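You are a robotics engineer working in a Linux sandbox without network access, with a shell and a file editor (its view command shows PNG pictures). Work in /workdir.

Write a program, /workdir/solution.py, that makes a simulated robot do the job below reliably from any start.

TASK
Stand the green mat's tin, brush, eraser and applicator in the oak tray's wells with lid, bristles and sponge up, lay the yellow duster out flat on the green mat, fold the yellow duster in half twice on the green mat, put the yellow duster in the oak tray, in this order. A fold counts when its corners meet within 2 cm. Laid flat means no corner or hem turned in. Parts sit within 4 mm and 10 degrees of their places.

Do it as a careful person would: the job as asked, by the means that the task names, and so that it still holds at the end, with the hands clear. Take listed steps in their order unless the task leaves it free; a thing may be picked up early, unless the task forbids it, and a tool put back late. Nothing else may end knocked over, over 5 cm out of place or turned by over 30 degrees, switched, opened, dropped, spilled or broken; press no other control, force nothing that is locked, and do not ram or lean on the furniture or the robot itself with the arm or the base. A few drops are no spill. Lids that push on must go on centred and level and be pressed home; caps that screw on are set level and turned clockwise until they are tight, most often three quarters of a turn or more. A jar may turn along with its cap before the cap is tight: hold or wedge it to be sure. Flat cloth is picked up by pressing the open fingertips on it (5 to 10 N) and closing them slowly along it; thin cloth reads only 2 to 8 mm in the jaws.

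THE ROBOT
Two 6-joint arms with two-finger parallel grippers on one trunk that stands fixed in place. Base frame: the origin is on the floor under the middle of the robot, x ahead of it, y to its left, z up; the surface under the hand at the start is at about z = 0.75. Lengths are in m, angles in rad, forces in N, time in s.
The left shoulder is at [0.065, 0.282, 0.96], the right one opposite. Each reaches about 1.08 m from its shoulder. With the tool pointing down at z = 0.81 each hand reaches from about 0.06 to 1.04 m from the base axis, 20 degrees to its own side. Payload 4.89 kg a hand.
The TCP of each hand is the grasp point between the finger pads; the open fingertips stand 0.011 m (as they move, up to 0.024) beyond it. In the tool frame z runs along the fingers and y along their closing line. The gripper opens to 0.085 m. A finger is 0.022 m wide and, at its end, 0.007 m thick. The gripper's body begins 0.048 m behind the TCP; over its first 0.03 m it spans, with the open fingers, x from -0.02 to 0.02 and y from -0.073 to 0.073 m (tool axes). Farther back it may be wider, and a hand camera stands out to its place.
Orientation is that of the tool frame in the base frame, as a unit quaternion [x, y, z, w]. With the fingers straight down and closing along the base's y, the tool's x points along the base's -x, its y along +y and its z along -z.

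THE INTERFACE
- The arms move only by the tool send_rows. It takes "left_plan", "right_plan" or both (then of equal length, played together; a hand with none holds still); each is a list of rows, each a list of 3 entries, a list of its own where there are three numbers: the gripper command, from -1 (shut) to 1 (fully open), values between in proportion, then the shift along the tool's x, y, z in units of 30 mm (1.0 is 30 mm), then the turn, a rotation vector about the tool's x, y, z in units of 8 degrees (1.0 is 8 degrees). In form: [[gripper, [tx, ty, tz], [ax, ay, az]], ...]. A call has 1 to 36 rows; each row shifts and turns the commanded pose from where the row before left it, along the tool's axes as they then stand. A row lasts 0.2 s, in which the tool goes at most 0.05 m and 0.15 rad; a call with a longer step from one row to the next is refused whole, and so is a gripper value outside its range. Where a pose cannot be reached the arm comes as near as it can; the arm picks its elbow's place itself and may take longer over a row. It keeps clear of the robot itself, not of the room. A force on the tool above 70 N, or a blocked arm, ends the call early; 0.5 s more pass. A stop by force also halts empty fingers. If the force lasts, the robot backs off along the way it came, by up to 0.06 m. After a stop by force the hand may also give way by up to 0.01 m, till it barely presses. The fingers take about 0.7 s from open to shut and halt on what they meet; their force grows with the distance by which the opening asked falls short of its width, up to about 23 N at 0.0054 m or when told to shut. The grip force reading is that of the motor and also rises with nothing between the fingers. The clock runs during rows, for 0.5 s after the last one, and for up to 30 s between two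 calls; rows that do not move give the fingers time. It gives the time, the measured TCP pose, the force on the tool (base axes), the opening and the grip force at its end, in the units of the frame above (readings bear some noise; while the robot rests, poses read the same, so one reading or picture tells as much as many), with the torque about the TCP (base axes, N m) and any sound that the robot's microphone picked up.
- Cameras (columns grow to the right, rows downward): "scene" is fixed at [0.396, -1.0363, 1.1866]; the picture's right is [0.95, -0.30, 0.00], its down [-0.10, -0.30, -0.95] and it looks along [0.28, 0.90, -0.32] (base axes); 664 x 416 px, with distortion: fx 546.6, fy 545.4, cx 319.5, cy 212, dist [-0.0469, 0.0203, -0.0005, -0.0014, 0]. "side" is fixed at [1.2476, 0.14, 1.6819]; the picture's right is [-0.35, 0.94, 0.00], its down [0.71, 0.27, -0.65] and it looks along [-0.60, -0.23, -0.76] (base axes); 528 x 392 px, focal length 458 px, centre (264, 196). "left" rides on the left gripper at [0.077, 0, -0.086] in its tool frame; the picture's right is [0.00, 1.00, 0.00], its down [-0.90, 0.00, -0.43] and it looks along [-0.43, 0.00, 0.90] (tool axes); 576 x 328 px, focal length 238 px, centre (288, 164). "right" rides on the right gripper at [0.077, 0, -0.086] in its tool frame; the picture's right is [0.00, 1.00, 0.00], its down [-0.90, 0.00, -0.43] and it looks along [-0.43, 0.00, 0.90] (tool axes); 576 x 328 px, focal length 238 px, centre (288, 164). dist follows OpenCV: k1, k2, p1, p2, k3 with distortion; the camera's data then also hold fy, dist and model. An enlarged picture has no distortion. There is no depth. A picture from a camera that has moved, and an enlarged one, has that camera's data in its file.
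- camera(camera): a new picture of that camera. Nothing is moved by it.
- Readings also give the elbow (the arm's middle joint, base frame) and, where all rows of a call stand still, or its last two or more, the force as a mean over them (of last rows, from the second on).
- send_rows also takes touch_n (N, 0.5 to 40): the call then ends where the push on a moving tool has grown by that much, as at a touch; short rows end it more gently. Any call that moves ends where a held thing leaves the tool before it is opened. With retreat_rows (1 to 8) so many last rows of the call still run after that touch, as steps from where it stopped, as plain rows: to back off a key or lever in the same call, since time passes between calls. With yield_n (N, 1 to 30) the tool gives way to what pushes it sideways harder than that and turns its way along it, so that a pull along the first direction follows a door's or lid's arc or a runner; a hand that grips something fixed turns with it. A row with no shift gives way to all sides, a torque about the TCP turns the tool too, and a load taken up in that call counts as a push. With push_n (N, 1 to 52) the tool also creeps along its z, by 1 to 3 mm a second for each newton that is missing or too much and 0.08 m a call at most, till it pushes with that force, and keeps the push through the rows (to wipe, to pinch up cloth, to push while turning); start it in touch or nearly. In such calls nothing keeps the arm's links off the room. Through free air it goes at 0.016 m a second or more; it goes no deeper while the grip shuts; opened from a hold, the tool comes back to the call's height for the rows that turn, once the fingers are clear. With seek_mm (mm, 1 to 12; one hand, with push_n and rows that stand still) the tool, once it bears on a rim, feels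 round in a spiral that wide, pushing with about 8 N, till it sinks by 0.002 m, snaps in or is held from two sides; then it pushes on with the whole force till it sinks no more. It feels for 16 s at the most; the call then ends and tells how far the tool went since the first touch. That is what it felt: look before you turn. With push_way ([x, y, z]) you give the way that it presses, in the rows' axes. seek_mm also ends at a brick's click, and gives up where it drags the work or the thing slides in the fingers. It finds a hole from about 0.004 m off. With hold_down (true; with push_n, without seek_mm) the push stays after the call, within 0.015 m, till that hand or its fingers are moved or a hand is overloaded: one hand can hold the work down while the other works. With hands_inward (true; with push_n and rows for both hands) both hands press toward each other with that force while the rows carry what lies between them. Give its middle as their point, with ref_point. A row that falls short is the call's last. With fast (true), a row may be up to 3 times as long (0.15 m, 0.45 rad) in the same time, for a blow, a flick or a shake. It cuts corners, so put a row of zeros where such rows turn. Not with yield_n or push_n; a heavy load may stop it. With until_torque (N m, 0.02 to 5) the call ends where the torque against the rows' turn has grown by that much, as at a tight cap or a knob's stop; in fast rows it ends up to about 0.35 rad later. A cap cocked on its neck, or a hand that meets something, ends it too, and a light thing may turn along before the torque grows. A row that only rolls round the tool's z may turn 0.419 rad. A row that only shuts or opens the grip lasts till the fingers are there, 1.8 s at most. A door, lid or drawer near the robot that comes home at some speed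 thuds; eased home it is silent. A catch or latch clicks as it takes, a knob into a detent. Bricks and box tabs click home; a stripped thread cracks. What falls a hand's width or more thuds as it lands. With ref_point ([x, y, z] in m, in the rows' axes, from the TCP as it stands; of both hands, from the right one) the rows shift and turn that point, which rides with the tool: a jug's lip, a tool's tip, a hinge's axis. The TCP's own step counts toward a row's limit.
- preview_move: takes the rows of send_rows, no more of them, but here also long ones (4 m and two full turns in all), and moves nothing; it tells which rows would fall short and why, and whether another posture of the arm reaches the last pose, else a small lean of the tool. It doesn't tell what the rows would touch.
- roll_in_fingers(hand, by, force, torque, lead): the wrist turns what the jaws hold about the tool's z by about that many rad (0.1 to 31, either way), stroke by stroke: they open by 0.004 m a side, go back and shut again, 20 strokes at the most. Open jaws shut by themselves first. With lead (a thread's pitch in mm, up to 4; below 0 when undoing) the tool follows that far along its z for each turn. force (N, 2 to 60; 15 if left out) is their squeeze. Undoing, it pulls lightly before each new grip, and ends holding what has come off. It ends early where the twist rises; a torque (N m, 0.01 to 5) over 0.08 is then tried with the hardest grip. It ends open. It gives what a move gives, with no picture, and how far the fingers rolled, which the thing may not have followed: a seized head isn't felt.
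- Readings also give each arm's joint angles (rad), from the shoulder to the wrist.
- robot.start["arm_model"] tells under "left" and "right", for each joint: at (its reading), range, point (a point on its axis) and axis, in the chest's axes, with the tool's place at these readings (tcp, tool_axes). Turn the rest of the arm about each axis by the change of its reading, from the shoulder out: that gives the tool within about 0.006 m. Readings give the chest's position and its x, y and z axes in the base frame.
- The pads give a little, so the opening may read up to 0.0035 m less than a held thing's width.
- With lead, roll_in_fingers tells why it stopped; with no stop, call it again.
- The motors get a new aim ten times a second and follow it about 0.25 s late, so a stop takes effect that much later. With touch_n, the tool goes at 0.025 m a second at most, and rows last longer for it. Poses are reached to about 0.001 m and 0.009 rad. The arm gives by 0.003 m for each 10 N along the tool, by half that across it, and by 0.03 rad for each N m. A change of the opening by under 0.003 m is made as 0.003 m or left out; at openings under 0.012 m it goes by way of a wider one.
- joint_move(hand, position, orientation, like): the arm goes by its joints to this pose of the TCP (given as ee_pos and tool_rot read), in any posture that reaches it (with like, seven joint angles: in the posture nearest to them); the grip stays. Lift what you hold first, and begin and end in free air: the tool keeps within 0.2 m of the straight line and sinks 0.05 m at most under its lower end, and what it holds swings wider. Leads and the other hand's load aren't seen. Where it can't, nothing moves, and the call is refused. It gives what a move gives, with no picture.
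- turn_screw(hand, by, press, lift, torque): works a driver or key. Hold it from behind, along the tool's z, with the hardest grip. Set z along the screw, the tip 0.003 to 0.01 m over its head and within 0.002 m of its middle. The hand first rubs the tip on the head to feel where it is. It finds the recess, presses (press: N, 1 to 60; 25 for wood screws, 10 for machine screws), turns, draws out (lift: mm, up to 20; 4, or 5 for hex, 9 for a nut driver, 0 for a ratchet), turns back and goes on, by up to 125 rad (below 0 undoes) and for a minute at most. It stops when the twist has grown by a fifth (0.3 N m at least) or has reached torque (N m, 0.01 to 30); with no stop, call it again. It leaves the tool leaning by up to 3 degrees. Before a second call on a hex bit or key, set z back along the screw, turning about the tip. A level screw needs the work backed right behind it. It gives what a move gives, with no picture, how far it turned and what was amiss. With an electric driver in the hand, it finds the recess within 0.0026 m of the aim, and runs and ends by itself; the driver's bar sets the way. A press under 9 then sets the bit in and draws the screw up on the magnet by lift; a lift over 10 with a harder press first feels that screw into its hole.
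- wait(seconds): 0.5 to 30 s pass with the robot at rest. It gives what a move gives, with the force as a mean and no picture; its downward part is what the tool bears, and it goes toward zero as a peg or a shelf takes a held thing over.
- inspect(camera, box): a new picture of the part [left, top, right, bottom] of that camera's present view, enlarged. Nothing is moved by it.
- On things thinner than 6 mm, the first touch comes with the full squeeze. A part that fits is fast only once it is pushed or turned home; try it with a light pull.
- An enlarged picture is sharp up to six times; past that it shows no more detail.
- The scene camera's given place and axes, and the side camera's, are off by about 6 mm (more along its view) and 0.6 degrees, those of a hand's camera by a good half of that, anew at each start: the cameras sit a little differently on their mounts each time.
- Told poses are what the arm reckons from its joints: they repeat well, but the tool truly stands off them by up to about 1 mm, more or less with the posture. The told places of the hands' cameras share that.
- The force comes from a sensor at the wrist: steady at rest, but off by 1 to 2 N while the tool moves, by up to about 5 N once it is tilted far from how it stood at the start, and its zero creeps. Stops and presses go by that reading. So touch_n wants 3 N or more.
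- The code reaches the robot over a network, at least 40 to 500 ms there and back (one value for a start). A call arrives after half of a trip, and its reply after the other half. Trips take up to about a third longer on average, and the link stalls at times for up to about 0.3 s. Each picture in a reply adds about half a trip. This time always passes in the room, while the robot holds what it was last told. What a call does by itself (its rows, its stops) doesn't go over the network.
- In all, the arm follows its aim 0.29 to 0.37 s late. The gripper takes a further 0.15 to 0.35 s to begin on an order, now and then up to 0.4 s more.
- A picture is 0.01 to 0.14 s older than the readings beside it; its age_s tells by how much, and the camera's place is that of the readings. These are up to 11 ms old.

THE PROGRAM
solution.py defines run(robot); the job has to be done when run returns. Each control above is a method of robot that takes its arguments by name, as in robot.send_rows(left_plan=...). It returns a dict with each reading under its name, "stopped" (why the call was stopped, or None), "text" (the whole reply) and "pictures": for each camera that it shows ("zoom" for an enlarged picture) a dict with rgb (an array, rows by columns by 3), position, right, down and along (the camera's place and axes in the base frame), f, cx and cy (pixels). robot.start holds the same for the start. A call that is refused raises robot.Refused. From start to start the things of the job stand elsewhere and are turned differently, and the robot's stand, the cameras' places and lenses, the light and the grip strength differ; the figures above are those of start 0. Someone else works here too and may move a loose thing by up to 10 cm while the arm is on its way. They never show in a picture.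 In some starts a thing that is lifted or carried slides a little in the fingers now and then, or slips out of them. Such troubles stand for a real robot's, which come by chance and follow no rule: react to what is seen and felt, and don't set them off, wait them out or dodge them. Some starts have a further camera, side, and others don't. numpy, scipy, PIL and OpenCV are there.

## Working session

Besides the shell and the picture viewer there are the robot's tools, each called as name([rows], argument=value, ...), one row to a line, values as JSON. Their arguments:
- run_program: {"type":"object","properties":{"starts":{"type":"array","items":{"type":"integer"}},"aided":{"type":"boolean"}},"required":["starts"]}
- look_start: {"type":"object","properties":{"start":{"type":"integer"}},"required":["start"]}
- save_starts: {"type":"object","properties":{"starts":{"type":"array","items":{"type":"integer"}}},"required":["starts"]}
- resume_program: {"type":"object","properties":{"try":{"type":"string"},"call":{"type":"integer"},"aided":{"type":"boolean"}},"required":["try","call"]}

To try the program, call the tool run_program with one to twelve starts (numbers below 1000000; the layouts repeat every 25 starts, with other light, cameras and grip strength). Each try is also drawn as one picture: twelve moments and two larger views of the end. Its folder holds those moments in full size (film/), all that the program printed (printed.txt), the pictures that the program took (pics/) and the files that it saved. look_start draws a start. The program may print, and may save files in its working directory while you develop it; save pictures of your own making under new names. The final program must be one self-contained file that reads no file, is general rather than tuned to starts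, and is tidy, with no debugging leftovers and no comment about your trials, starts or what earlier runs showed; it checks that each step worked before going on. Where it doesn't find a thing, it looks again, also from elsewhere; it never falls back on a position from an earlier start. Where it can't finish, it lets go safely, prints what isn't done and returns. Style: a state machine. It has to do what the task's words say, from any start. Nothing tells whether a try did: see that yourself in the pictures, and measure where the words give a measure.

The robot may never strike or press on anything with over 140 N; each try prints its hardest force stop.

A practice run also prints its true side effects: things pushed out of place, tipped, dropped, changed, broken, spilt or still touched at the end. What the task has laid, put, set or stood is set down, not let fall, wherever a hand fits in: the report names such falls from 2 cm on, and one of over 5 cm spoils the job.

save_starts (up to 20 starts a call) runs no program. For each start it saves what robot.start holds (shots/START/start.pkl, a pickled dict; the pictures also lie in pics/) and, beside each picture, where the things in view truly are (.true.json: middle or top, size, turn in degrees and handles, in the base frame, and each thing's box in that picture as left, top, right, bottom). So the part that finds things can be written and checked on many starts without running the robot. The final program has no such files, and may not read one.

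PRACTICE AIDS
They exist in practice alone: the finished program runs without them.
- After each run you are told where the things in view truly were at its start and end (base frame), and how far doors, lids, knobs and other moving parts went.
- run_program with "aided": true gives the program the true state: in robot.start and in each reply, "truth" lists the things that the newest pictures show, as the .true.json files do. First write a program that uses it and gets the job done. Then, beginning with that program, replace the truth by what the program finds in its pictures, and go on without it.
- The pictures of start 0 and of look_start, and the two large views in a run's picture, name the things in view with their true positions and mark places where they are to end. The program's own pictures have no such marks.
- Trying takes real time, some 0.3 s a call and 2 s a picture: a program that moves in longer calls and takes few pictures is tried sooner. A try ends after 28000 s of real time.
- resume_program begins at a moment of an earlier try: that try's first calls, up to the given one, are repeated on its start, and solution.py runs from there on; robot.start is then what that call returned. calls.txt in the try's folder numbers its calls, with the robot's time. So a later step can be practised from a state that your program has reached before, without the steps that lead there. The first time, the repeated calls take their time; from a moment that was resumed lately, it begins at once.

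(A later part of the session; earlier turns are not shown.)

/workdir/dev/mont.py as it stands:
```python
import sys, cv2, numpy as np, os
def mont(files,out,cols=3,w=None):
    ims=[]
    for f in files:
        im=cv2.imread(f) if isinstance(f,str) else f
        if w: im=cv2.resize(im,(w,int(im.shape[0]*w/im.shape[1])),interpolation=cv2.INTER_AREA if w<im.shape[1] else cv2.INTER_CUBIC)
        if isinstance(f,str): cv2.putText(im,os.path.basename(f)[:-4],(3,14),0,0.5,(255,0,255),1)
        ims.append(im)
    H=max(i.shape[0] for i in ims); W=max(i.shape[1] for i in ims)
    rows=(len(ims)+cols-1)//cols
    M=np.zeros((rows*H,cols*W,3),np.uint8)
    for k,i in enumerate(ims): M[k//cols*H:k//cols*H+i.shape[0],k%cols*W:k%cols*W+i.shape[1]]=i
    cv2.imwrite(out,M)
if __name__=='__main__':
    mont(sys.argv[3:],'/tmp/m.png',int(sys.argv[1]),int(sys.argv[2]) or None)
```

```bash
cd /workdir; cat dev/p7_cloth.py; cat dev/p8_duster.py
```

```text
from p6_outline import *  # build: drop


# ---------------------------------------------------------------- holding the duster

HANG_Z = 1.29               # of the fingertips that hold it by one corner
INSET = 0.013               # of a pinch from the side hem


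def tipped(hand, tip, yaw, leans, gap=0.0):
    """The pose with the fingertips at `tip` for the first of `leans` in reach, and that lean's rank from 0 to 1."""
    for k, lean in enumerate(leans):
        rot = tool(yaw, lean)
        p = tip - fingertip(gap) * rot[:, 2]
        if posture(hand, p, rot)[0] <= MAX_SPAN:
            return (p, rot), k / len(leans)
    return (p, rot), 1.0


def laying_leans(hand, tip, way, least):
    """Leans from `least` along `way` on, first further that way and then round toward the arm's reach."""
    swing = wrap(heading(outward(hand, tip)) - heading(way))
    most = max(least, 1.0 * math.cos(swing))
    first = [size * way for size in np.arange(least, most, 0.03)]
    return first + [(1 - t) * most * way + t * 1.25 * outward(hand, tip) for t in np.linspace(0, 1, 30)]


def pinch_pose(hand, xy, yaw, z, gap, tilt=(0.0, 0.0)):
    """The pose with both fingertips on the level z, leant about their closing line only; also gives the lean."""
    way = along(yaw) * np.sign(along(yaw) @ outward(hand, xy))
    for lean in np.arange(0.0, 0.9, 0.03):
        rot = tool(yaw, lean * way + tilt)
        p = at(xy + way * min(0.008, 0.08 * lean), z + 0.011 * math.sin(lean)) - fingertip(gap) * rot[:, 2]
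        if posture(hand, p + 0.02 * UP, rot)[0] <= MAX_SPAN:
            break
    return (p, rot), lean


class Pair:
    """Both hands on one line of the cloth: their distance from its middle and their yaws from its heading."""

    def __init__(self, half, twists):
        self.half, self.twists = half, twists

    def poses(self, x, y, z, angle, lean):
        """Each hand's pose and strain, with the line's middle at x, y, z and the tips leant along `angle`."""
        way, found = along(angle), {}
        for hand in HANDS:
            tip = at((x, y) + SIDE[hand] * self.half * across(way), z)
            found[hand] = tipped(hand, tip, angle + self.twists[hand], laying_leans(hand, tip, way, lean))
        return found


class Hands:
    """The ways in which the fingers take, move and leave the cloth."""

    def __init__(self, rig, eyes, kit):
        self.rig, self.eyes, self.kit = rig, eyes, kit

    def level(self, xy):
        """The height of what lies under the cloth at this place."""
        local = self.kit.tray.into(xy)
        if TRAY.beyond(local) < 0:
            return FLOOR_Z if TRAY.beyond(local) < -0.015 and local[0] > BLOCK_END + 0.015 else WALL_Z
        return MAT_Z if MAT.beyond(self.kit.mat.into(xy)) < 0 else TABLE_Z

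    def holding(self, *hands):
        if any(self.rig.gap(hand) < 0.0008 for hand in hands):
            raise Setback("the duster is not in the fingers")

    def move(self, ways, step=0.03, **options):
        stopped = self.rig.play(self.rig.route(ways, step), **options)
        if stopped and "touch_n" not in options:
            raise Setback(f"a hand was stopped: {stopped}")

    def shift(self, hands, *shifts, step=0.02):
        self.move({h: [(self.rig.aim[h][0] + s, self.rig.aim[h][1]) for s in shifts] for h in hands}, step)

    def touch_down(self, poses, gap):
        """Brings open fingertips from above to their poses."""
        self.eyes.travel({h: (p + 0.04 * UP, rot) for h, (p, rot) in poses.items()}, gap)
        self.move({h: [pose] for h, pose in poses.items()}, 0.012)

    def pinch(self, grips, gap):
        """Presses the fingertips on the cloth and shuts them along it; `grips` gives each hand's place and yaw."""
        rig = self.rig
        self.touch_down({h: pinch_pose(h, xy, yaw, self.level(xy) + 0.002, gap)[0] for h, (xy, yaw) in grips.items()}, gap)
        gaps = [gap] * 3 + list(np.linspace(gap, 0, 4)[1:])
        rig.play({h: [rig.aim[h]] * len(gaps) for h in grips}, {h: gaps for h in grips}, push_n=7)
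        note("pinched", [(h, rig.gap(h), rig.force(h)[2], pinch_pose(h, *grips[h], MAT_Z, gap)[1]) for h in grips])  # dbg
        self.holding(*grips)

    def pinch_edge(self, hand, edge, way, yaw, bite, tilt, push):
        """Pins the layers down `bite` inside their edge with one finger and rolls the edge up to it with the other."""
        rig, gap = self.rig, bite + 0.01
        z = MAT_Z + (gap / 2 + 0.007) * tilt + 0.003
        self.touch_down({hand: pinch_pose(hand, edge + way * (bite - gap / 2), yaw, z, gap, way * tilt)[0]}, gap)
        rig.play({hand: [rig.aim[hand]] * 3}, push_n=push)
        p, rot = rig.aim[hand]
        gaps = list(np.linspace(gap, 0, 6)[1:]) + [0.0] * 3
        path = [(p + at(way, -tilt) * (gap - g) / 2 - rot[:, 2] * (fingertip(g) - fingertip(gap)), rot) for g in gaps]
        rig.play({hand: path}, {hand: gaps}, push_n=push)
        self.shift([hand], *[0.004 * UP] * 3)
        note("edge", hand, rig.gap(hand), rig.pose(hand)[0])  # dbg
        self.holding(hand)

    def press(self, hand, xy, yaw, gap):
        """Presses the open fingertips straight down on the cloth, which takes a curl out of it."""
        self.touch_down({hand: pinch_pose(hand, xy, yaw, self.level(xy) + 0.003, gap)[0]}, gap)
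        self.rig.play({hand: [self.rig.aim[hand]] * 4}, push_n=4)
        self.shift([hand], 0.04 * UP)

    def sweep(self, pair, keys, step):
        """Moves a pair of hands through keys of x, y, z, heading and lean."""
        keys, dense = np.array(keys, float), []
        for a, b in zip(keys, keys[1:]):
            count = math.ceil(max(apart(a[:3], b[:3]) + pair.half * abs(b[3] - a[3]), 1e-6) / step)
            dense += [pair.poses(*(a + (b - a) * k / count)) for k in range(1, count + 1)]
        self.move({hand: [poses[hand][0] for poses in dense] for hand in HANDS}, 0.045)
        self.holding(*HANDS)

    def slide_out(self, hands, way):
        """Opens fingers that lean along `way` and draws them back from the cloth."""
        self.rig.fingers(hands, [0.02])
        self.shift(hands, at(-0.045 * way, 0.013), at(-0.055 * way, 0.07))

    def reach_under(self, point, azimuth, back):
        """The pose of a hand that comes from aside, its camera level, `back` short of the point."""
        rot = tool(azimuth, along(azimuth) * (math.pi / 2 - 0.445))
        return point - at(along(azimuth), 0) * back, rot

    def take_lowest(self, holder, spot):
        """Hangs the cloth over a spot and takes its lowest tip with the other hand; gives the length between."""
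        rig, taker = self.rig, OTHER[holder]
        azimuth = heading(outward(taker, spot)) - SIDE[taker] * 0.7
        yaw, top = azimuth + math.pi, at(spot, HANG_Z)
        hang = tipped(holder, top, yaw, [t * outward(holder, spot) for t in np.arange(0, 1.4, 0.03)])[0]
        p, rot = rig.aim[holder]
        self.move({holder: [(at(p, HANG_Z), reaching(holder, at(p, HANG_Z), heading(-rot[:, 0]))), hang]})
        self.holding(holder)
        for _ in range(3):
            tip, lines = top + at(along(yaw) * 0.05, -0.35), []
            aside = max((azimuth - 0.8, azimuth + 0.8),
                        key=lambda a: -abs(posture(taker, *self.reach_under(tip, a, 0.2))[0] - 0.5))
            for way, back in ((aside, 0.2), (azimuth, 0.2), (azimuth, 0.08)):
                view = self.reach_under(tip + 0.015 * UP, way, back)
                rig.go(taker, view, view, view, gap=0.07)
                line = lowest_tip(self.eyes.look(taker), tip)
                if line is None:
                    raise Setback("the duster is not seen to hang from the hand")
                lines.append(line)
                tip = meeting(lines) if len(lines) > 1 else line[1]
                note("tip", tip, self.rig.pose(taker)[0])  # dbg
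            truth(rig, "hanging")  # dbg
            self.move({taker: [self.reach_under(tip + 0.016 * UP, azimuth, 0.0)] * 2}, 0.02)
            rig.fingers([taker], [0.0])
            if rig.gap(taker) > 0.0008:
                return apart(top, tip)
            rig.go(taker, self.reach_under(tip, azimuth, 0.2), gap=0.07)
        raise Setback("the duster's lowest corner was missed")
from p7_cloth import *  # build: drop


# ---------------------------------------------------------------- laying out and folding the duster

# How far along the lay, how high and how far leant the fingertips go, from the laid cloth's middle.
DIAGONAL_LAY = ((0.12, 1.14, 0.0), (0.24, 1.02, 0.0), (0.24, 0.961, 0.0), (0.03, 0.797, 0.0), (0.0, 0.769, 0.0))
HEM_LAY = ((0.188, 1.05, 0.2), (0.188, 1.036, 0.2), (0.135, 1.007, 0.3), (-0.078, 0.800, 0.6), (-0.1215, 0.7746, 0.7))
FOLD_LAY = ((0.128, 0.926, 0.1), (0.128, 0.901, 0.1), (0.080, 0.8765, 0.2), (-0.033, 0.789, 0.5), (-0.064, 0.7746, 0.7))


def lay_keys(frame, lay):
    return [(*frame.out((s, 0.0)), z, frame.angle, lean) for s, z, lean in lay]


class Duster(Hands):
    """Spreads the duster, folds it twice and takes it to the tray."""

    def __init__(self, rig, eyes, kit):
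        super().__init__(rig, eyes, kit)
        self.place = kit.mat.out((-0.1, 0.48))
        self.outline = None
        self.floor = None
        self.room = None

    def nearer_hand(self, xy):
        return min(HANDS, key=lambda hand: apart(xy, SHOULDER[hand][:2]))

    def search(self):
        """Looks over the table for the duster, from one place after the other."""
        for spot in (self.place, *self.kit.mat.out([(-0.1, -0.1), (-0.1, 0.3), (-0.1, 0.6), (-0.1, -0.45)])):
            hand = self.nearer_hand(spot)
            blob = spot_duster(self.eyes.overview({hand: spot - (0.08, 0.0)}), spot, 0.5, MAT_Z, 0.004)
            if blob:
                return blob.centre
        raise Setback("the duster was not found")

    def see(self, half, z=MAT_Z + 0.002):
        """Looks straight down on the duster, expected within `half` of its last place; gives its outline."""
        for _ in range(4):
            picture = self.eyes.peer(self.nearer_hand(self.place), at(self.place, z), 0.03 + 2.3 * half, half)
            blob = spot_duster([picture], self.place, half + 0.08, z, 0.001)
            self.place = blob.centre if blob else self.search()
            if blob and blob.whole:
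                break
            half = min(0.22, half + 0.04)
        if not blob:
            raise Setback("the duster was not found")
        self.outline = Outline(blob)
        return self.outline

    def chart_mat(self):
        """Notes how far each part of the mat is from its edges and from what stands on it."""
        middle = self.kit.mat.out((0.0, -0.1))
        picture = self.eyes.peer("right", at(middle, MAT_Z), 0.55, 0.4)
        self.floor = chart = Chart([picture], middle, 0.32, MAT_Z, 0.004)
        free = cv2.morphologyEx(np.uint8(chart.green | chart.yellow | ~chart.seen), cv2.MORPH_CLOSE, chart.disc(0.006))
        taken = ((free == 0) & (MAT.beyond(self.kit.mat.into(chart.xy)) < -0.012)) | (TRAY.beyond(self.kit.tray.into(chart.xy)) < 0)
        self.room = ndimage.distance_transform_edt(~taken) * chart.cell

    def plan_place(self, size, cost, angles, overhang=0.0):
        """The frame for a rectangle on the free part of the mat at which `cost` of it is least."""
        mat, rim = self.kit.mat, Shape(size, MAT_Z, blunt=0.0).edge[::3, :2]
        options = []
        for angle in angles:
            reach = np.abs(Frame((0, 0), angle).out(rim)).max(0)
            for x in np.arange(-overhang, 0.06, 0.02) + reach[0] + 0.028 - MAT.size[0] / 2:
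                for y in np.arange(0.1, reach[1] + 0.025 - MAT.size[1] / 2, -0.005):
                    frame = Frame(mat.out((x, y)), mat.angle + angle)
                    points = frame.out(rim)
                    points = points[mat.into(points)[:, 0] > -MAT.size[0] / 2]
                    if self.floor.value(self.room, points).min() > 0.02:
                        options.append(frame)
                        break
        if not options:
            raise Setback("there is no room for the duster on the mat")
        return min(options, key=cost)

    def lay_strain(self, frame, lay, half=HEM / 2 - INSET):
        pair = Pair(half, {hand: -math.pi / 2 for hand in HANDS})
        return max(strain for key in lay_keys(frame, lay)[1::3] for _, strain in pair.poses(*key).values())

    def pinch_lean(self, frame, forward):
        return max(pinch_pose(hand, frame.out((forward, SIDE[hand] * (HEM / 2 - INSET))), frame.angle + math.pi / 2, MAT_Z, 0.04)[1]
                   for hand in HANDS)

    def flat_place(self):
        def cost(frame):
            return (3 * self.lay_strain(frame, HEM_LAY) ** 6 + self.pinch_lean(frame, 0.0)
                    + 0.3 * abs(frame.angle - self.kit.mat.angle) + frame.centre[0])
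        return self.plan_place((HEM, HEM), cost, np.radians(np.arange(0, 36, 5)))

    def rough_place(self):
        def cost(frame):
            return (3 * self.lay_strain(frame, HEM_LAY) ** 6 + self.pinch_lean(frame, HEM / 2 - 0.015)
                    + 0.3 * abs(frame.angle - self.kit.mat.angle) + 1.5 * abs(frame.centre[0] - self.kit.mat.centre[0] + 0.045))
        return self.plan_place((HEM, HEM), cost, np.radians(np.arange(0, 46, 5)), overhang=0.1)

    def pick_tip(self, attempt):
        """Picks the duster up by one of its sharpest tips; gives the hand."""
        outline = self.see(0.15, self.level(self.place) + 0.01)
        tips = sorted(outline.corners(0.018, 2.6).values(), key=lambda corner: corner.angle)
        tip = tips[attempt % min(3, len(tips))]
        hand = "left" if apart(tip.point, SHOULDER["left"][:2]) < 0.88 else "right"
        z = self.level(tip.point) + 0.01
        picture = self.eyes.peer(hand, at(tip.point, z), 0.25, 0.14)
        blob = spot_duster([picture], tip.point, 0.16, z, 0.001)
        close = [c for c in Outline(blob).corners(0.018, 2.6).values() if apart(c.point, tip.point) < 0.015] if blob else []
        if not close:
            raise Setback("the duster has been moved")
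        tip = min(close, key=lambda corner: corner.angle)
        note("tip", hand, tip.point, math.degrees(tip.angle), tip.inward); truth(self.rig, "heap")  # dbg
        yaw = heading(tip.inward)
        if abs(wrap(yaw - heading(outward(hand, tip.point)))) > 2.7:
            yaw += math.pi
        self.pinch({hand: (tip.point + tip.inward * 0.014, yaw)}, 0.032)
        return hand

    def lay_diagonal(self, holder):
        """Gets two opposite corners into the hands and lays the duster down as a triangle."""
        mat = self.kit.mat
        angle, twists = mat.angle + 0.38, {hand: -SIDE[hand] * math.pi / 2 for hand in HANDS}
        frame = Frame(mat.out((-0.185, 0.035)) - 0.19 * across(along(angle)), angle)
        keys = lay_keys(frame, DIAGONAL_LAY)
        for _ in range(4):
            length = self.take_lowest(holder, mat.out((np.clip(0.76 - mat.centre[0], -0.11, 0.1), 0.04)))
            note("length", length)  # dbg
            self.shift([OTHER[holder]], 0.04 * UP)
            self.move({hand: [pose] for hand, (pose, _) in Pair(max(0.1, length / 2 - 0.02), twists).poses(*keys[0]).items()})
            self.holding(*HANDS)
            if length > 0.335:
                break
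            self.rig.fingers([holder], [0.04])
            holder = OTHER[holder]
            self.eyes.travel({holder: self.rig.aim[holder]})
        else:
            raise Setback("no two opposite corners of the duster could be taken")
        pair = Pair(min(0.19, length / 2 + 0.007), twists)
        self.move({hand: [pose] for hand, (pose, _) in pair.poses(*keys[0]).items()}, 0.005, touch_n=4)
        truth(self.rig, "stretched")  # dbg
        self.sweep(pair, keys, 0.015)
        self.place = frame.out((0.08, 0.0))
        self.rig.fingers(HANDS, [0.025])
        self.move({h: [(self.rig.aim[h][0] + at(SIDE[h] * 0.03 * frame.axes[1], rise), self.rig.aim[h][1]) for rise in (0.01, 0.06)]
                   for h in HANDS}, 0.015)

    def twists(self, grips, angle, frame, lay):
        """Each hand's yaw from the held line's heading: one that its wrist allows throughout, camera on the high side."""
        def demerit(hand, twist):
            pose, lean = pinch_pose(hand, grips[hand], angle + twist, MAT_Z, 0.04)
            pair = Pair(HEM / 2 - INSET, {h: twist for h in HANDS})
            rolls = [posture(hand, *pose)[1]] + [posture(hand, *pair.poses(*key)[hand][0])[1] for key in lay_keys(frame, lay)]
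            return 10 * (max(np.abs(np.unwrap(rolls))) > MAX_ROLL) - pose[1][2, 0] + 0.02 * max(np.abs(rolls))
        return {hand: min((-math.pi / 2, math.pi / 2), key=lambda twist: demerit(hand, twist)) for hand in HANDS}

    def lift_and_lay(self, grips, gap, drift, frame, lay):
        """Pinches the cloth at each hand's place, lifts it clear and lays it down in a frame."""
        middle = (grips["left"] + grips["right"]) / 2
        angle = frame.angle + wrap(heading(-across(grips["left"] - grips["right"])) - frame.angle)
        twists = self.twists(grips, angle, frame, lay)
        self.pinch({hand: (grips[hand], angle + twists[hand]) for hand in HANDS}, gap)
        tips = [p + rot[:, 2] * fingertip(0) for p, rot in (self.rig.pose(hand) for hand in HANDS)]
        pair = Pair(apart(*tips) / 2 + 0.001, twists)
        middle, keys = (tips[0] + tips[1])[:2] / 2, lay_keys(frame, lay)
        top = keys[0][2] + 0.015
        self.sweep(pair, [(*middle, MAT_Z + 0.01, angle, 0.0), (*(middle + drift), MAT_Z + 0.6 * (top - MAT_Z), angle, 0.0),
                          (*(middle + drift), top, angle, 0.0), keys[0]], 0.03)
        self.rig.robot.wait(seconds=1)
        truth(self.rig, "hang")  # dbg
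        self.sweep(pair, keys, 0.015)
        self.place = frame.centre
        self.slide_out(HANDS, frame.axes[0])

    def hem_grips(self, right, left):
        """Where the hands pinch a hem's two corners, and the way from the hem into the cloth."""
        way = unit(left.point - right.point)
        inward = across(way)
        ends = [right.point + way * INSET + inward * 0.015, left.point - way * INSET + inward * 0.015]
        if way @ self.kit.mat.out((-0.5, 1.0)) - way @ self.kit.mat.centre < 0:
            ends.reverse()
        return {"right": ends[0], "left": ends[1]}, inward

    def lay_by_hem(self):
        """Lays the duster out by the best hem that both hands can pinch; tells whether there was one."""
        def lean(hem):
            grips, inward = self.hem_grips(*hem[1:])
            return max(pinch_pose(hand, grips[hand], heading(across(inward)), MAT_Z, 0.04)[1] for hand in HANDS)
        hems = [hem for hem in self.outline.hems() if lean(hem) < 0.6]
        note("hems", [(hem[0], lean(hem), hem[1].point, hem[2].point) for hem in self.outline.hems()])  # dbg
        if not hems:
            return False
        hem = min(hems, key=lambda hem: hem[0] + 0.02 * lean(hem) + 0.005 * self.hem_grips(*hem[1:])[1][0])
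        grips, inward = self.hem_grips(*hem[1:])
        clean = hem[0] < 0.025 and inward @ across(grips["left"] - grips["right"]) > 0
        frame = self.flat_place() if clean else self.rough_place()
        note("lay", clean, self.kit.mat.into(frame.centre), math.degrees(frame.angle), self.lay_strain(frame, HEM_LAY))  # dbg
        self.lift_and_lay(grips, 0.036, inward * 0.09, frame, HEM_LAY)
        return True

    def measure(self, half, angle, tag):
        frame, size, corners = self.see(half).box(angle)
        note(tag, "box", frame.centre, math.degrees(frame.angle), size * 1000, "corners", (np.abs(corners) - size / 2) * 1000, "fill", self.outline.area / size.prod())  # dbg
        truth(self.rig, tag)  # dbg
        return frame, size, corners

    def fold_across(self, frame, corners):
        """Lifts the flat duster by the middles of its side hems, so that it hangs in two halves, and lays it down."""
        grips = {"right": frame.out(corners[:2].mean(0) + (0, 0.012)), "left": frame.out(corners[2:].mean(0) - (0, 0.012))}
        strip = self.plan_place((HEM / 2, HEM), lambda f: f.centre[0] - f.centre[1], [0.0])
        self.lift_and_lay(grips, 0.04, np.zeros(2), strip, FOLD_LAY)

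    def fold_along(self, frame, size):
        """Carries the strip's left end over to its right end."""
        hand, way = "right", -frame.axes[1]
        self.pinch_edge(hand, frame.out((0.0, size[1] / 2)), way, frame.angle, 0.04, 0.04, 4)
        start, end = frame.into(self.rig.aim[hand][0][:2])[1], 0.05 - size[1] / 2
        radius, path = (start - end) / 2, []
        for a in np.linspace(0, math.pi, 13)[1:]:
            tip = at(frame.out((0.0, end + radius * (1 + math.cos(a)))), max(MAT_Z + 0.007 + 0.95 * radius * math.sin(a), MAT_Z + 0.015))
            path.append(tipped(hand, tip, frame.angle, [way * (0.04 - 0.74 * a / math.pi)])[0])
        self.move({hand: path})
        self.holding(hand)
        self.place = frame.out((0.0, -size[1] / 4))
        self.slide_out([hand], -way)
```

```bash
cd /workdir; cat dev/p1_motion.py dev/p4_eyes.py dev/p6_outline.py
```

```text
import math

import cv2
import numpy as np
from scipy import ndimage, optimize
from scipy.spatial.transform import Rotation

# ---------------------------------------------------------------- geometry

HANDS = ("left", "right")
OTHER = {"left": "right", "right": "left"}
SIDE = {"left": 1.0, "right": -1.0}
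SHOULDER = {h: np.array([0.06, 0.42 * SIDE[h], 0.96]) for h in HANDS}
WRIST_OFFSET, WRIST_LINK, TOOL_LENGTH = 0.134, 0.100, 0.242
MAX_SPAN = 0.800            # shoulder to wrist, a little short of a straight elbow
MAX_ROLL = 2.95             # of the last joint
OPEN = 0.085
UP = np.array([0.0, 0.0, 1.0])
CAMERA_AT = np.array([0.077, 0.0, -0.086])
CAMERA_AXES = Rotation.from_euler("zy", [math.pi / 2, -0.445]).as_matrix()   # right, down, along
CAMERA_PITCH = 0.445  # build: drop


def unit(v):
    v = np.asarray(v, float)
    return v / max(np.linalg.norm(v), 1e-12)


def heading(v):
    return math.atan2(v[1], v[0])


def along(angle):
    return np.array([math.cos(angle), math.sin(angle)])


def across(v):
    return np.array([-v[1], v[0]])


def at(xy, z):
    return np.array([xy[0], xy[1], z])


def wrap(angle, period=2 * math.pi):
    return (angle + period / 2) % period - period / 2


def apart(a, b):
    return float(np.linalg.norm(np.asarray(a) - np.asarray(b)))


def turn(rotvec):
    return Rotation.from_rotvec(rotvec).as_matrix()


def tool(yaw=0.0, lean=(0.0, 0.0)):
    """Fingers down, camera behind the heading `yaw`, then the tips leant along `lean` (rad)."""
    return turn([lean[1], -lean[0], 0.0]) @ turn(UP * yaw) @ np.diag([-1.0, 1.0, -1.0])


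def fingertip(gap):
    """How far the fingertips stand beyond the TCP at this opening."""
    return float(np.interp(gap, [0, 0.02, 0.04, 0.06, OPEN], [0.0239, 0.0241, 0.0222, 0.0187, 0.011]))


def posture(hand, p, rot):
    """Shoulder-to-wrist span, last joint's angle and distance from the wrist's singularity."""
    w = p - TOOL_LENGTH * rot[:, 2] - SHOULDER[hand]
    swing = heading(w) + SIDE[hand] * math.asin(min(1.0, WRIST_OFFSET / math.hypot(w[0], w[1])))
    ahead, normal = at(along(swing), 0), at(across(along(swing)), 0)
    link = np.cross(rot[:, 2], normal)
    freedom = np.linalg.norm(link)
    elbow_side = w - WRIST_LINK * link / freedom
    roll = math.atan2(link @ rot[:, 1], -link @ rot[:, 0])
    return math.hypot(elbow_side @ ahead, elbow_side[2]), roll, freedom


def reachable(hand, p, rot):
    span, roll, freedom = posture(hand, p, rot)
    return 0.2 < span <= MAX_SPAN and abs(roll) <= MAX_ROLL and freedom > 0.3


def outward(hand, p):
    return unit((np.asarray(p)[:2] - SHOULDER[hand][:2]))


def reaching(hand, p, yaw, lean=(0.0, 0.0)):
    """The tool's axes for `yaw` and `lean`, leant outward as far as it takes to reach p."""
    for extra in np.arange(0.0, 1.5, 0.02):
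        rot = tool(yaw, np.asarray(lean) + extra * outward(hand, p))
        if posture(hand, p, rot)[0] <= MAX_SPAN:
            break
    return rot


def segment(hand, start, goal, step, rows=None):
    """Poses on the straight way between two poses, rolling the way that the last joint allows."""
    (p, rot), (q, end) = start, goal
    axis = np.cross(rot[:, 2], end[:, 2])
    swing = unit(axis) * math.atan2(np.linalg.norm(axis), rot[:, 2] @ end[:, 2])
    rest = (turn(swing) @ rot).T @ end
    twist = math.atan2(rest[1, 0], rest[0, 0])
    rolled = posture(hand, q, end)[1] - posture(hand, p, rot)[1]
    twist += 2 * math.pi * round((rolled - twist) / (2 * math.pi))
    angle = math.hypot(np.linalg.norm(swing), twist)
    n = rows or max(1, math.ceil(apart(p, q) / step), math.ceil(angle / 0.14))
    return [(p + (q - p) * k / n, turn(swing * k / n) @ rot @ turn(UP * twist * k / n))
            for k in range(1, n + 1)]


# ---------------------------------------------------------------- the robot

class Setback(Exception):
    """A step did not turn out as planned."""


class Rig:
    """Absolute moves and pictures on top of the robot's relative rows."""

    def __init__(self, robot):
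        self.robot = robot
        self.reply = robot.start
        self.aim = {h: self.pose(h) for h in HANDS}
        self.asked = {h: min(OPEN, self.gap(h)) for h in HANDS}

    def pose(self, hand):
        return (np.array(self.reply[hand + "_ee_pos"], float),
                Rotation.from_quat(self.reply[hand + "_tool_rot"]).as_matrix())

    def gap(self, hand):
        return float(self.reply[hand + "_finger_gap"])

    def force(self, hand):
        return np.array(self.reply[hand + "_wrist_force"], float)

    def play(self, paths, gaps=None, **options):
        """Run lists of poses (and openings), one row each; returns why it stopped, or None."""
        count = max(len(path) for path in paths.values())
        for first in range(0, count, 36):
            plans = {}
            for hand, path in paths.items():
                plans[hand + "_plan"] = plan = []
                for k in range(first, min(first + 36, count)):
                    (p, rot), (q, end) = self.aim[hand], path[min(k, len(path) - 1)]
                    if gaps and hand in gaps:
                        self.asked[hand] = gaps[hand][min(k, len(gaps[hand]) - 1)]
                    plan.append([float(np.clip(2 * self.asked[hand] / OPEN - 1, -1, 1)),
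                                 (rot.T @ (q - p) / 0.03).tolist(),
                                 (Rotation.from_matrix(rot.T @ end).as_rotvec() / math.radians(8)).tolist()])
                    self.aim[hand] = (q, end)
            self.reply = self.robot.send_rows(**plans, **options)
            stopped = self.reply["stopped"]
            for hand in paths:
                if stopped or "push_n" in options or apart(self.aim[hand][0], self.pose(hand)[0]) > 0.006:
                    self.aim[hand] = self.pose(hand)
            if stopped:
                return stopped
        return None

    def route(self, ways, step=0.045):
        """Rows through each hand's list of poses; the hands pass their poses together."""
        paths = {hand: [] for hand in ways}
        for k in range(max(len(poses) for poses in ways.values())):
            legs = {hand: (paths[hand][-1] if paths[hand] else self.aim[hand], poses[min(k, len(poses) - 1)])
                    for hand, poses in ways.items()}
            rows = max(len(segment(hand, *leg, step)) for hand, leg in legs.items())
            for hand, leg in legs.items():
                paths[hand] += segment(hand, *leg, step, rows)
        return paths

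    def go(self, hand, *poses, step=0.045, gap=None, **options):
        return self.play(self.route({hand: poses}, step), None if gap is None else {hand: [gap]}, **options)

    def fingers(self, hands, gaps):
        return self.play({h: [self.aim[h]] * len(gaps) for h in hands}, {h: gaps for h in hands})

    def settle(self, hand, pose):
        """Brings the hand to a pose and takes out most of what the arm sags by."""
        self.go(hand, pose, pose, pose, pose)
        miss = pose[0] - self.pose(hand)[0]
        if 0.0005 < np.linalg.norm(miss) < 0.006:
            self.go(hand, *[(pose[0] + 0.7 * miss, pose[1])] * 3)
from p3_shapes import *  # build: drop


# ---------------------------------------------------------------- looking

SIGHT = 0.20                # between the fingers and the clearest line of sight of a hand's camera
TRAVEL_Z = 0.90
REST = {h: (np.array([0.42, 0.42 * SIDE[h], 1.08]), tool()) for h in HANDS}


def viewpoint(hand, target, distance, yaws):
    """A pose that looks at the target from above, as nearly straight down as the arm's reach allows."""
    way = outward(hand, target)
    for slant in np.arange(0.0, 1.0, 0.03):
        tilt = turn(at(-across(way), 0) * slant)
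        for yaw in yaws:
            rot = tilt @ tool(yaw, -SIGHT * along(yaw))
            p = target + tilt @ UP * distance - rot @ CAMERA_AT
            if reachable(hand, p, rot):
                return p, rot
    raise Setback("a place is too far off to look at")


class Eyes:
    """Takes the hands' cameras where they are needed and keeps what is known of them."""

    def __init__(self, rig):
        self.rig = rig
        self.error = {h: np.zeros(6) for h in HANDS}
        self.balance = {h: white_balance(np.float32(rig.robot.start["pictures"][h]["rgb"])) for h in HANDS}

    def travel(self, goals, gap=None):
        """Moves hands to their goals by way of a safe height; a hand without a goal goes to rest."""
        rig, ways = self.rig, {}
        for hand in HANDS:
            (p, rot), (q, end) = rig.aim[hand], goals.get(hand, REST[hand])
            if apart(p, q) > 1e-4 or hand in goals:
                ways[hand] = [(at(p, max(p[2], TRAVEL_Z)), rot), (at(q, max(q[2], TRAVEL_Z)), end), (q, end)]
        rig.play(rig.route({hand: way[:1] for hand, way in ways.items()}))
        paths = rig.route({hand: way[1:] + way[2:] for hand, way in ways.items()})
        stopped = rig.play(paths, None if gap is None else {hand: [gap] for hand in goals})
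        if stopped:
            raise Setback(f"an arm was stopped on its way: {stopped}")

    def look(self, hand, target=None, half=None):
        """A picture from where the hand is, enlarged to `half` round the target if that is given."""
        if target is None:
            data = self.rig.robot.camera(camera=hand)["pictures"][hand]
        else:
            lens = self.rig.robot.start["pictures"][hand]
            p, rot = self.rig.pose(hand)
            local = (rot.T @ (target - p) - CAMERA_AT) @ CAMERA_AXES
            size = np.array(lens["rgb"].shape[1::-1], float)
            span = size * min(1.0, 2 * lens["f"] * half / local[2] / size[1])
            corner = np.clip([lens["cx"], lens["cy"]] + lens["f"] * local[:2] / local[2] - span / 2, 0, size - span)
            box = [int(v) for v in (*corner, *(corner + span))]
            data = self.rig.robot.inspect(camera=hand, box=box)["pictures"]["zoom"]
        return Picture(data, self.error[hand], self.balance[hand], self.rig.gap(hand))

    def peer(self, hand, target, distance, half, yaws=None):
        """Goes over the target and takes an enlarged picture of it."""
        ahead = heading(outward(hand, target))
        yaws = yaws or [ahead + SIDE[hand] * swing for swing in (0.0, 0.8, 1.6, 2.2)]
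        self.travel({hand: viewpoint(hand, target, distance, yaws)}, OPEN)
        return self.look(hand, target, half)

    def overview(self, spots):
        """Wide pictures of the table from over each hand's spot."""
        self.travel({hand: (at(xy, 1.16), reaching(hand, at(xy, 1.16), 0.0)) for hand, xy in spots.items()}, OPEN)
        return [self.look(hand) for hand in spots]

    def calibrate(self, hand, tray):
        """Fits how the hand's camera sits on its mount from views all round the wells; gives the tray."""
        wells = at(tray.out((-0.09, 0.0)), BLOCK_Z)
        ahead = heading(outward(hand, wells))
        pictures = []
        for swing, distance, aside in ((-2.2, 0.22, 0), (0, 0.26, -0.13), (0, 0.26, 0.13), (1, 0.36, 0), (2.2, 0.22, 0)):
            spot = wells + at(across(along(ahead)), 0) * aside
            self.travel({hand: viewpoint(hand, spot, distance, [ahead + swing])}, OPEN)
            pictures.append(self.look(hand, wells, 0.1))
        tray, error, share = fit_tray(pictures, tray, 0.012, np.zeros(6))
        note("calibrate", hand, tray.centre * 1000, tray.angle, error * 1000, share)  # dbg
        if share < 0.3:
            raise Setback("the tray's wells are not where they seemed")
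        self.error[hand] = error
        return tray
from p5_kit import *  # build: drop


# ---------------------------------------------------------------- seeing the duster

HEM = 0.294


class Corner:
    """A convex corner of an outline, with the ways along its two edges."""

    def __init__(self, point, back, forth):
        self.point, self.back, self.forth = point, unit(back), unit(forth)
        self.angle = math.acos(np.clip(self.back @ self.forth, -1, 1))
        self.inward = unit(self.back + self.forth)


class Outline:
    """The duster's outline from above, anticlockwise in steps of a millimetre."""

    def __init__(self, blob):
        self.blob, self.centre, self.area = blob, blob.centre, blob.area
        ring = blob.outline if cv2.contourArea(np.float32(blob.outline), True) > 0 else blob.outline[::-1]
        ring = ndimage.gaussian_filter1d(ring, 1.0, axis=0, mode="wrap")
        run = np.cumsum(np.linalg.norm(ring - np.roll(ring, 1, 0), axis=1))
        self.line = np.column_stack([np.interp(np.arange(0, run[-1], 0.001), run, v, period=run[-1]) for v in ring.T])

    def corners(self, arm, widest):
        """The corners narrower than `widest` between chords of the length `arm`, by their places in the line."""
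        steps = round(arm * 1000)
        back, forth = (np.roll(self.line, k, 0) - self.line for k in (steps, -steps))
        angle = (np.arctan2(*back.T[::-1]) - np.arctan2(*forth.T[::-1])) % (2 * math.pi)
        peaks = (angle == ndimage.minimum_filter1d(angle, 2 * steps, mode="wrap")) & (angle < widest)
        return {int(k): Corner(self.line[k], back[k], forth[k]) for k in np.flatnonzero(peaks)}

    def hems(self):
        """Pairs of corners, right and left as seen from the cloth, that a hem seems to join, and their flaws."""
        corners, found = self.corners(0.03, 2.3), []
        for i, right in corners.items():
            for j, left in corners.items():
                length = apart(right.point, left.point)
                if -0.045 < length - HEM < 0.02:
                    between = np.roll(self.line, -i, 0)[:(j - i) % len(self.line)]
                    bow = np.abs((between - right.point) @ across(unit(left.point - right.point))).max()
                    skew = max(abs(corner.angle - math.pi / 2) for corner in (right, left))
                    if bow < 0.025:
                        found.append((abs(length - HEM) + bow + 0.03 * skew, right, left))
        return found

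    def box(self, angle):
        """The frame and size of the rectangle, turned by about `angle`, that the edges follow, and its corners.

        The corners are the outline's own, near right first and then anticlockwise.
        """
        frame = Frame(self.blob.frame.centre, angle + wrap(self.blob.frame.angle - angle, math.pi / 2))
        for _ in range(2):
            local = frame.into(self.line)
            scaled = local / np.abs(local).max(0)
            sides, slopes = [], []
            for axis, sign in ((0, -1), (0, 1), (1, -1), (1, 1)):
                side = local[(sign * scaled[:, axis] > 0.5) & (np.abs(scaled[:, 1 - axis]) < 0.8)]
                slope, level = np.polyfit(side[:, 1 - axis], side[:, axis], 1) if len(side) > 5 else (0.0, 0.0)
                sides.append(level)
                slopes.append(slope if axis else -slope)
            sides = np.reshape(sides, (2, 2))
            frame = Frame(frame.out(sides.mean(1)), frame.angle + np.mean(slopes))
        local = frame.into(self.line)
        corners = np.array([local[(local @ way).argmax()] for way in ((-1, -1), (1, -1), (1, 1), (-1, 1))])
        return frame, sides[:, 1] - sides[:, 0] + self.blob.chart.cell, corners


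def spot_duster(pictures, centre, half, z, cell):
    """The largest yellow patch that the pictures show round `centre`, if it is large enough for the duster."""
    chart = Chart(pictures, centre, half, z, cell)
    blobs = chart.blobs(chart.yellow, close=0.002)
    return blobs[0] if blobs and blobs[0].area > 0.007 else None


def lowest_tip(picture, near):
    """The sight line to the lowest point of the cloth that hangs about the point `near`, or None."""
    count, labels = cv2.connectedComponents(np.uint8(is_yellow(*tints(picture.rgb)[:2]) & (picture.free > 0)))
    rays = picture.rays(np.moveaxis(np.indices(labels.shape)[::-1], 0, -1) + 0.5)
    facing = at(unit((near - picture.position)[:2]), 0)
    points = picture.position + rays * ((near - picture.position) @ facing / (rays @ facing))[..., None]
    within = (np.linalg.norm(points[..., :2] - near[:2], axis=-1) < 0.18) & (points[..., 2] > picture.position[2] - 0.05)
    sizes = np.bincount(labels[within], minlength=count)[1:]
    if count < 2 or sizes.max() < 60:
        return None
    cloth = within & np.isin(labels, 1 + np.flatnonzero(sizes > 0.2 * sizes.max()))
    bottom = cloth & (points[..., 2] < points[cloth][:, 2].min() + 0.002)
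    return picture.position, points[bottom][points[bottom][:, 2].argmin()]


def meeting(lines):
    """The point nearest to sight lines, each given by its camera and a point on it; near views count more."""
    weights = [(np.eye(3) - np.outer(unit(q - p), unit(q - p))) / apart(p, q) ** 2 for p, q in lines]
    return np.linalg.solve(sum(weights), sum(w @ p for w, (p, _) in zip(weights, lines)))
```

```bash
cd /workdir; python3 dev/mont.py 4 450 runs/039_start20/pics/{182,184,187,189,191,193,195}_zoom.png runs/039_start20/pics/198_right.png
```

```text
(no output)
```

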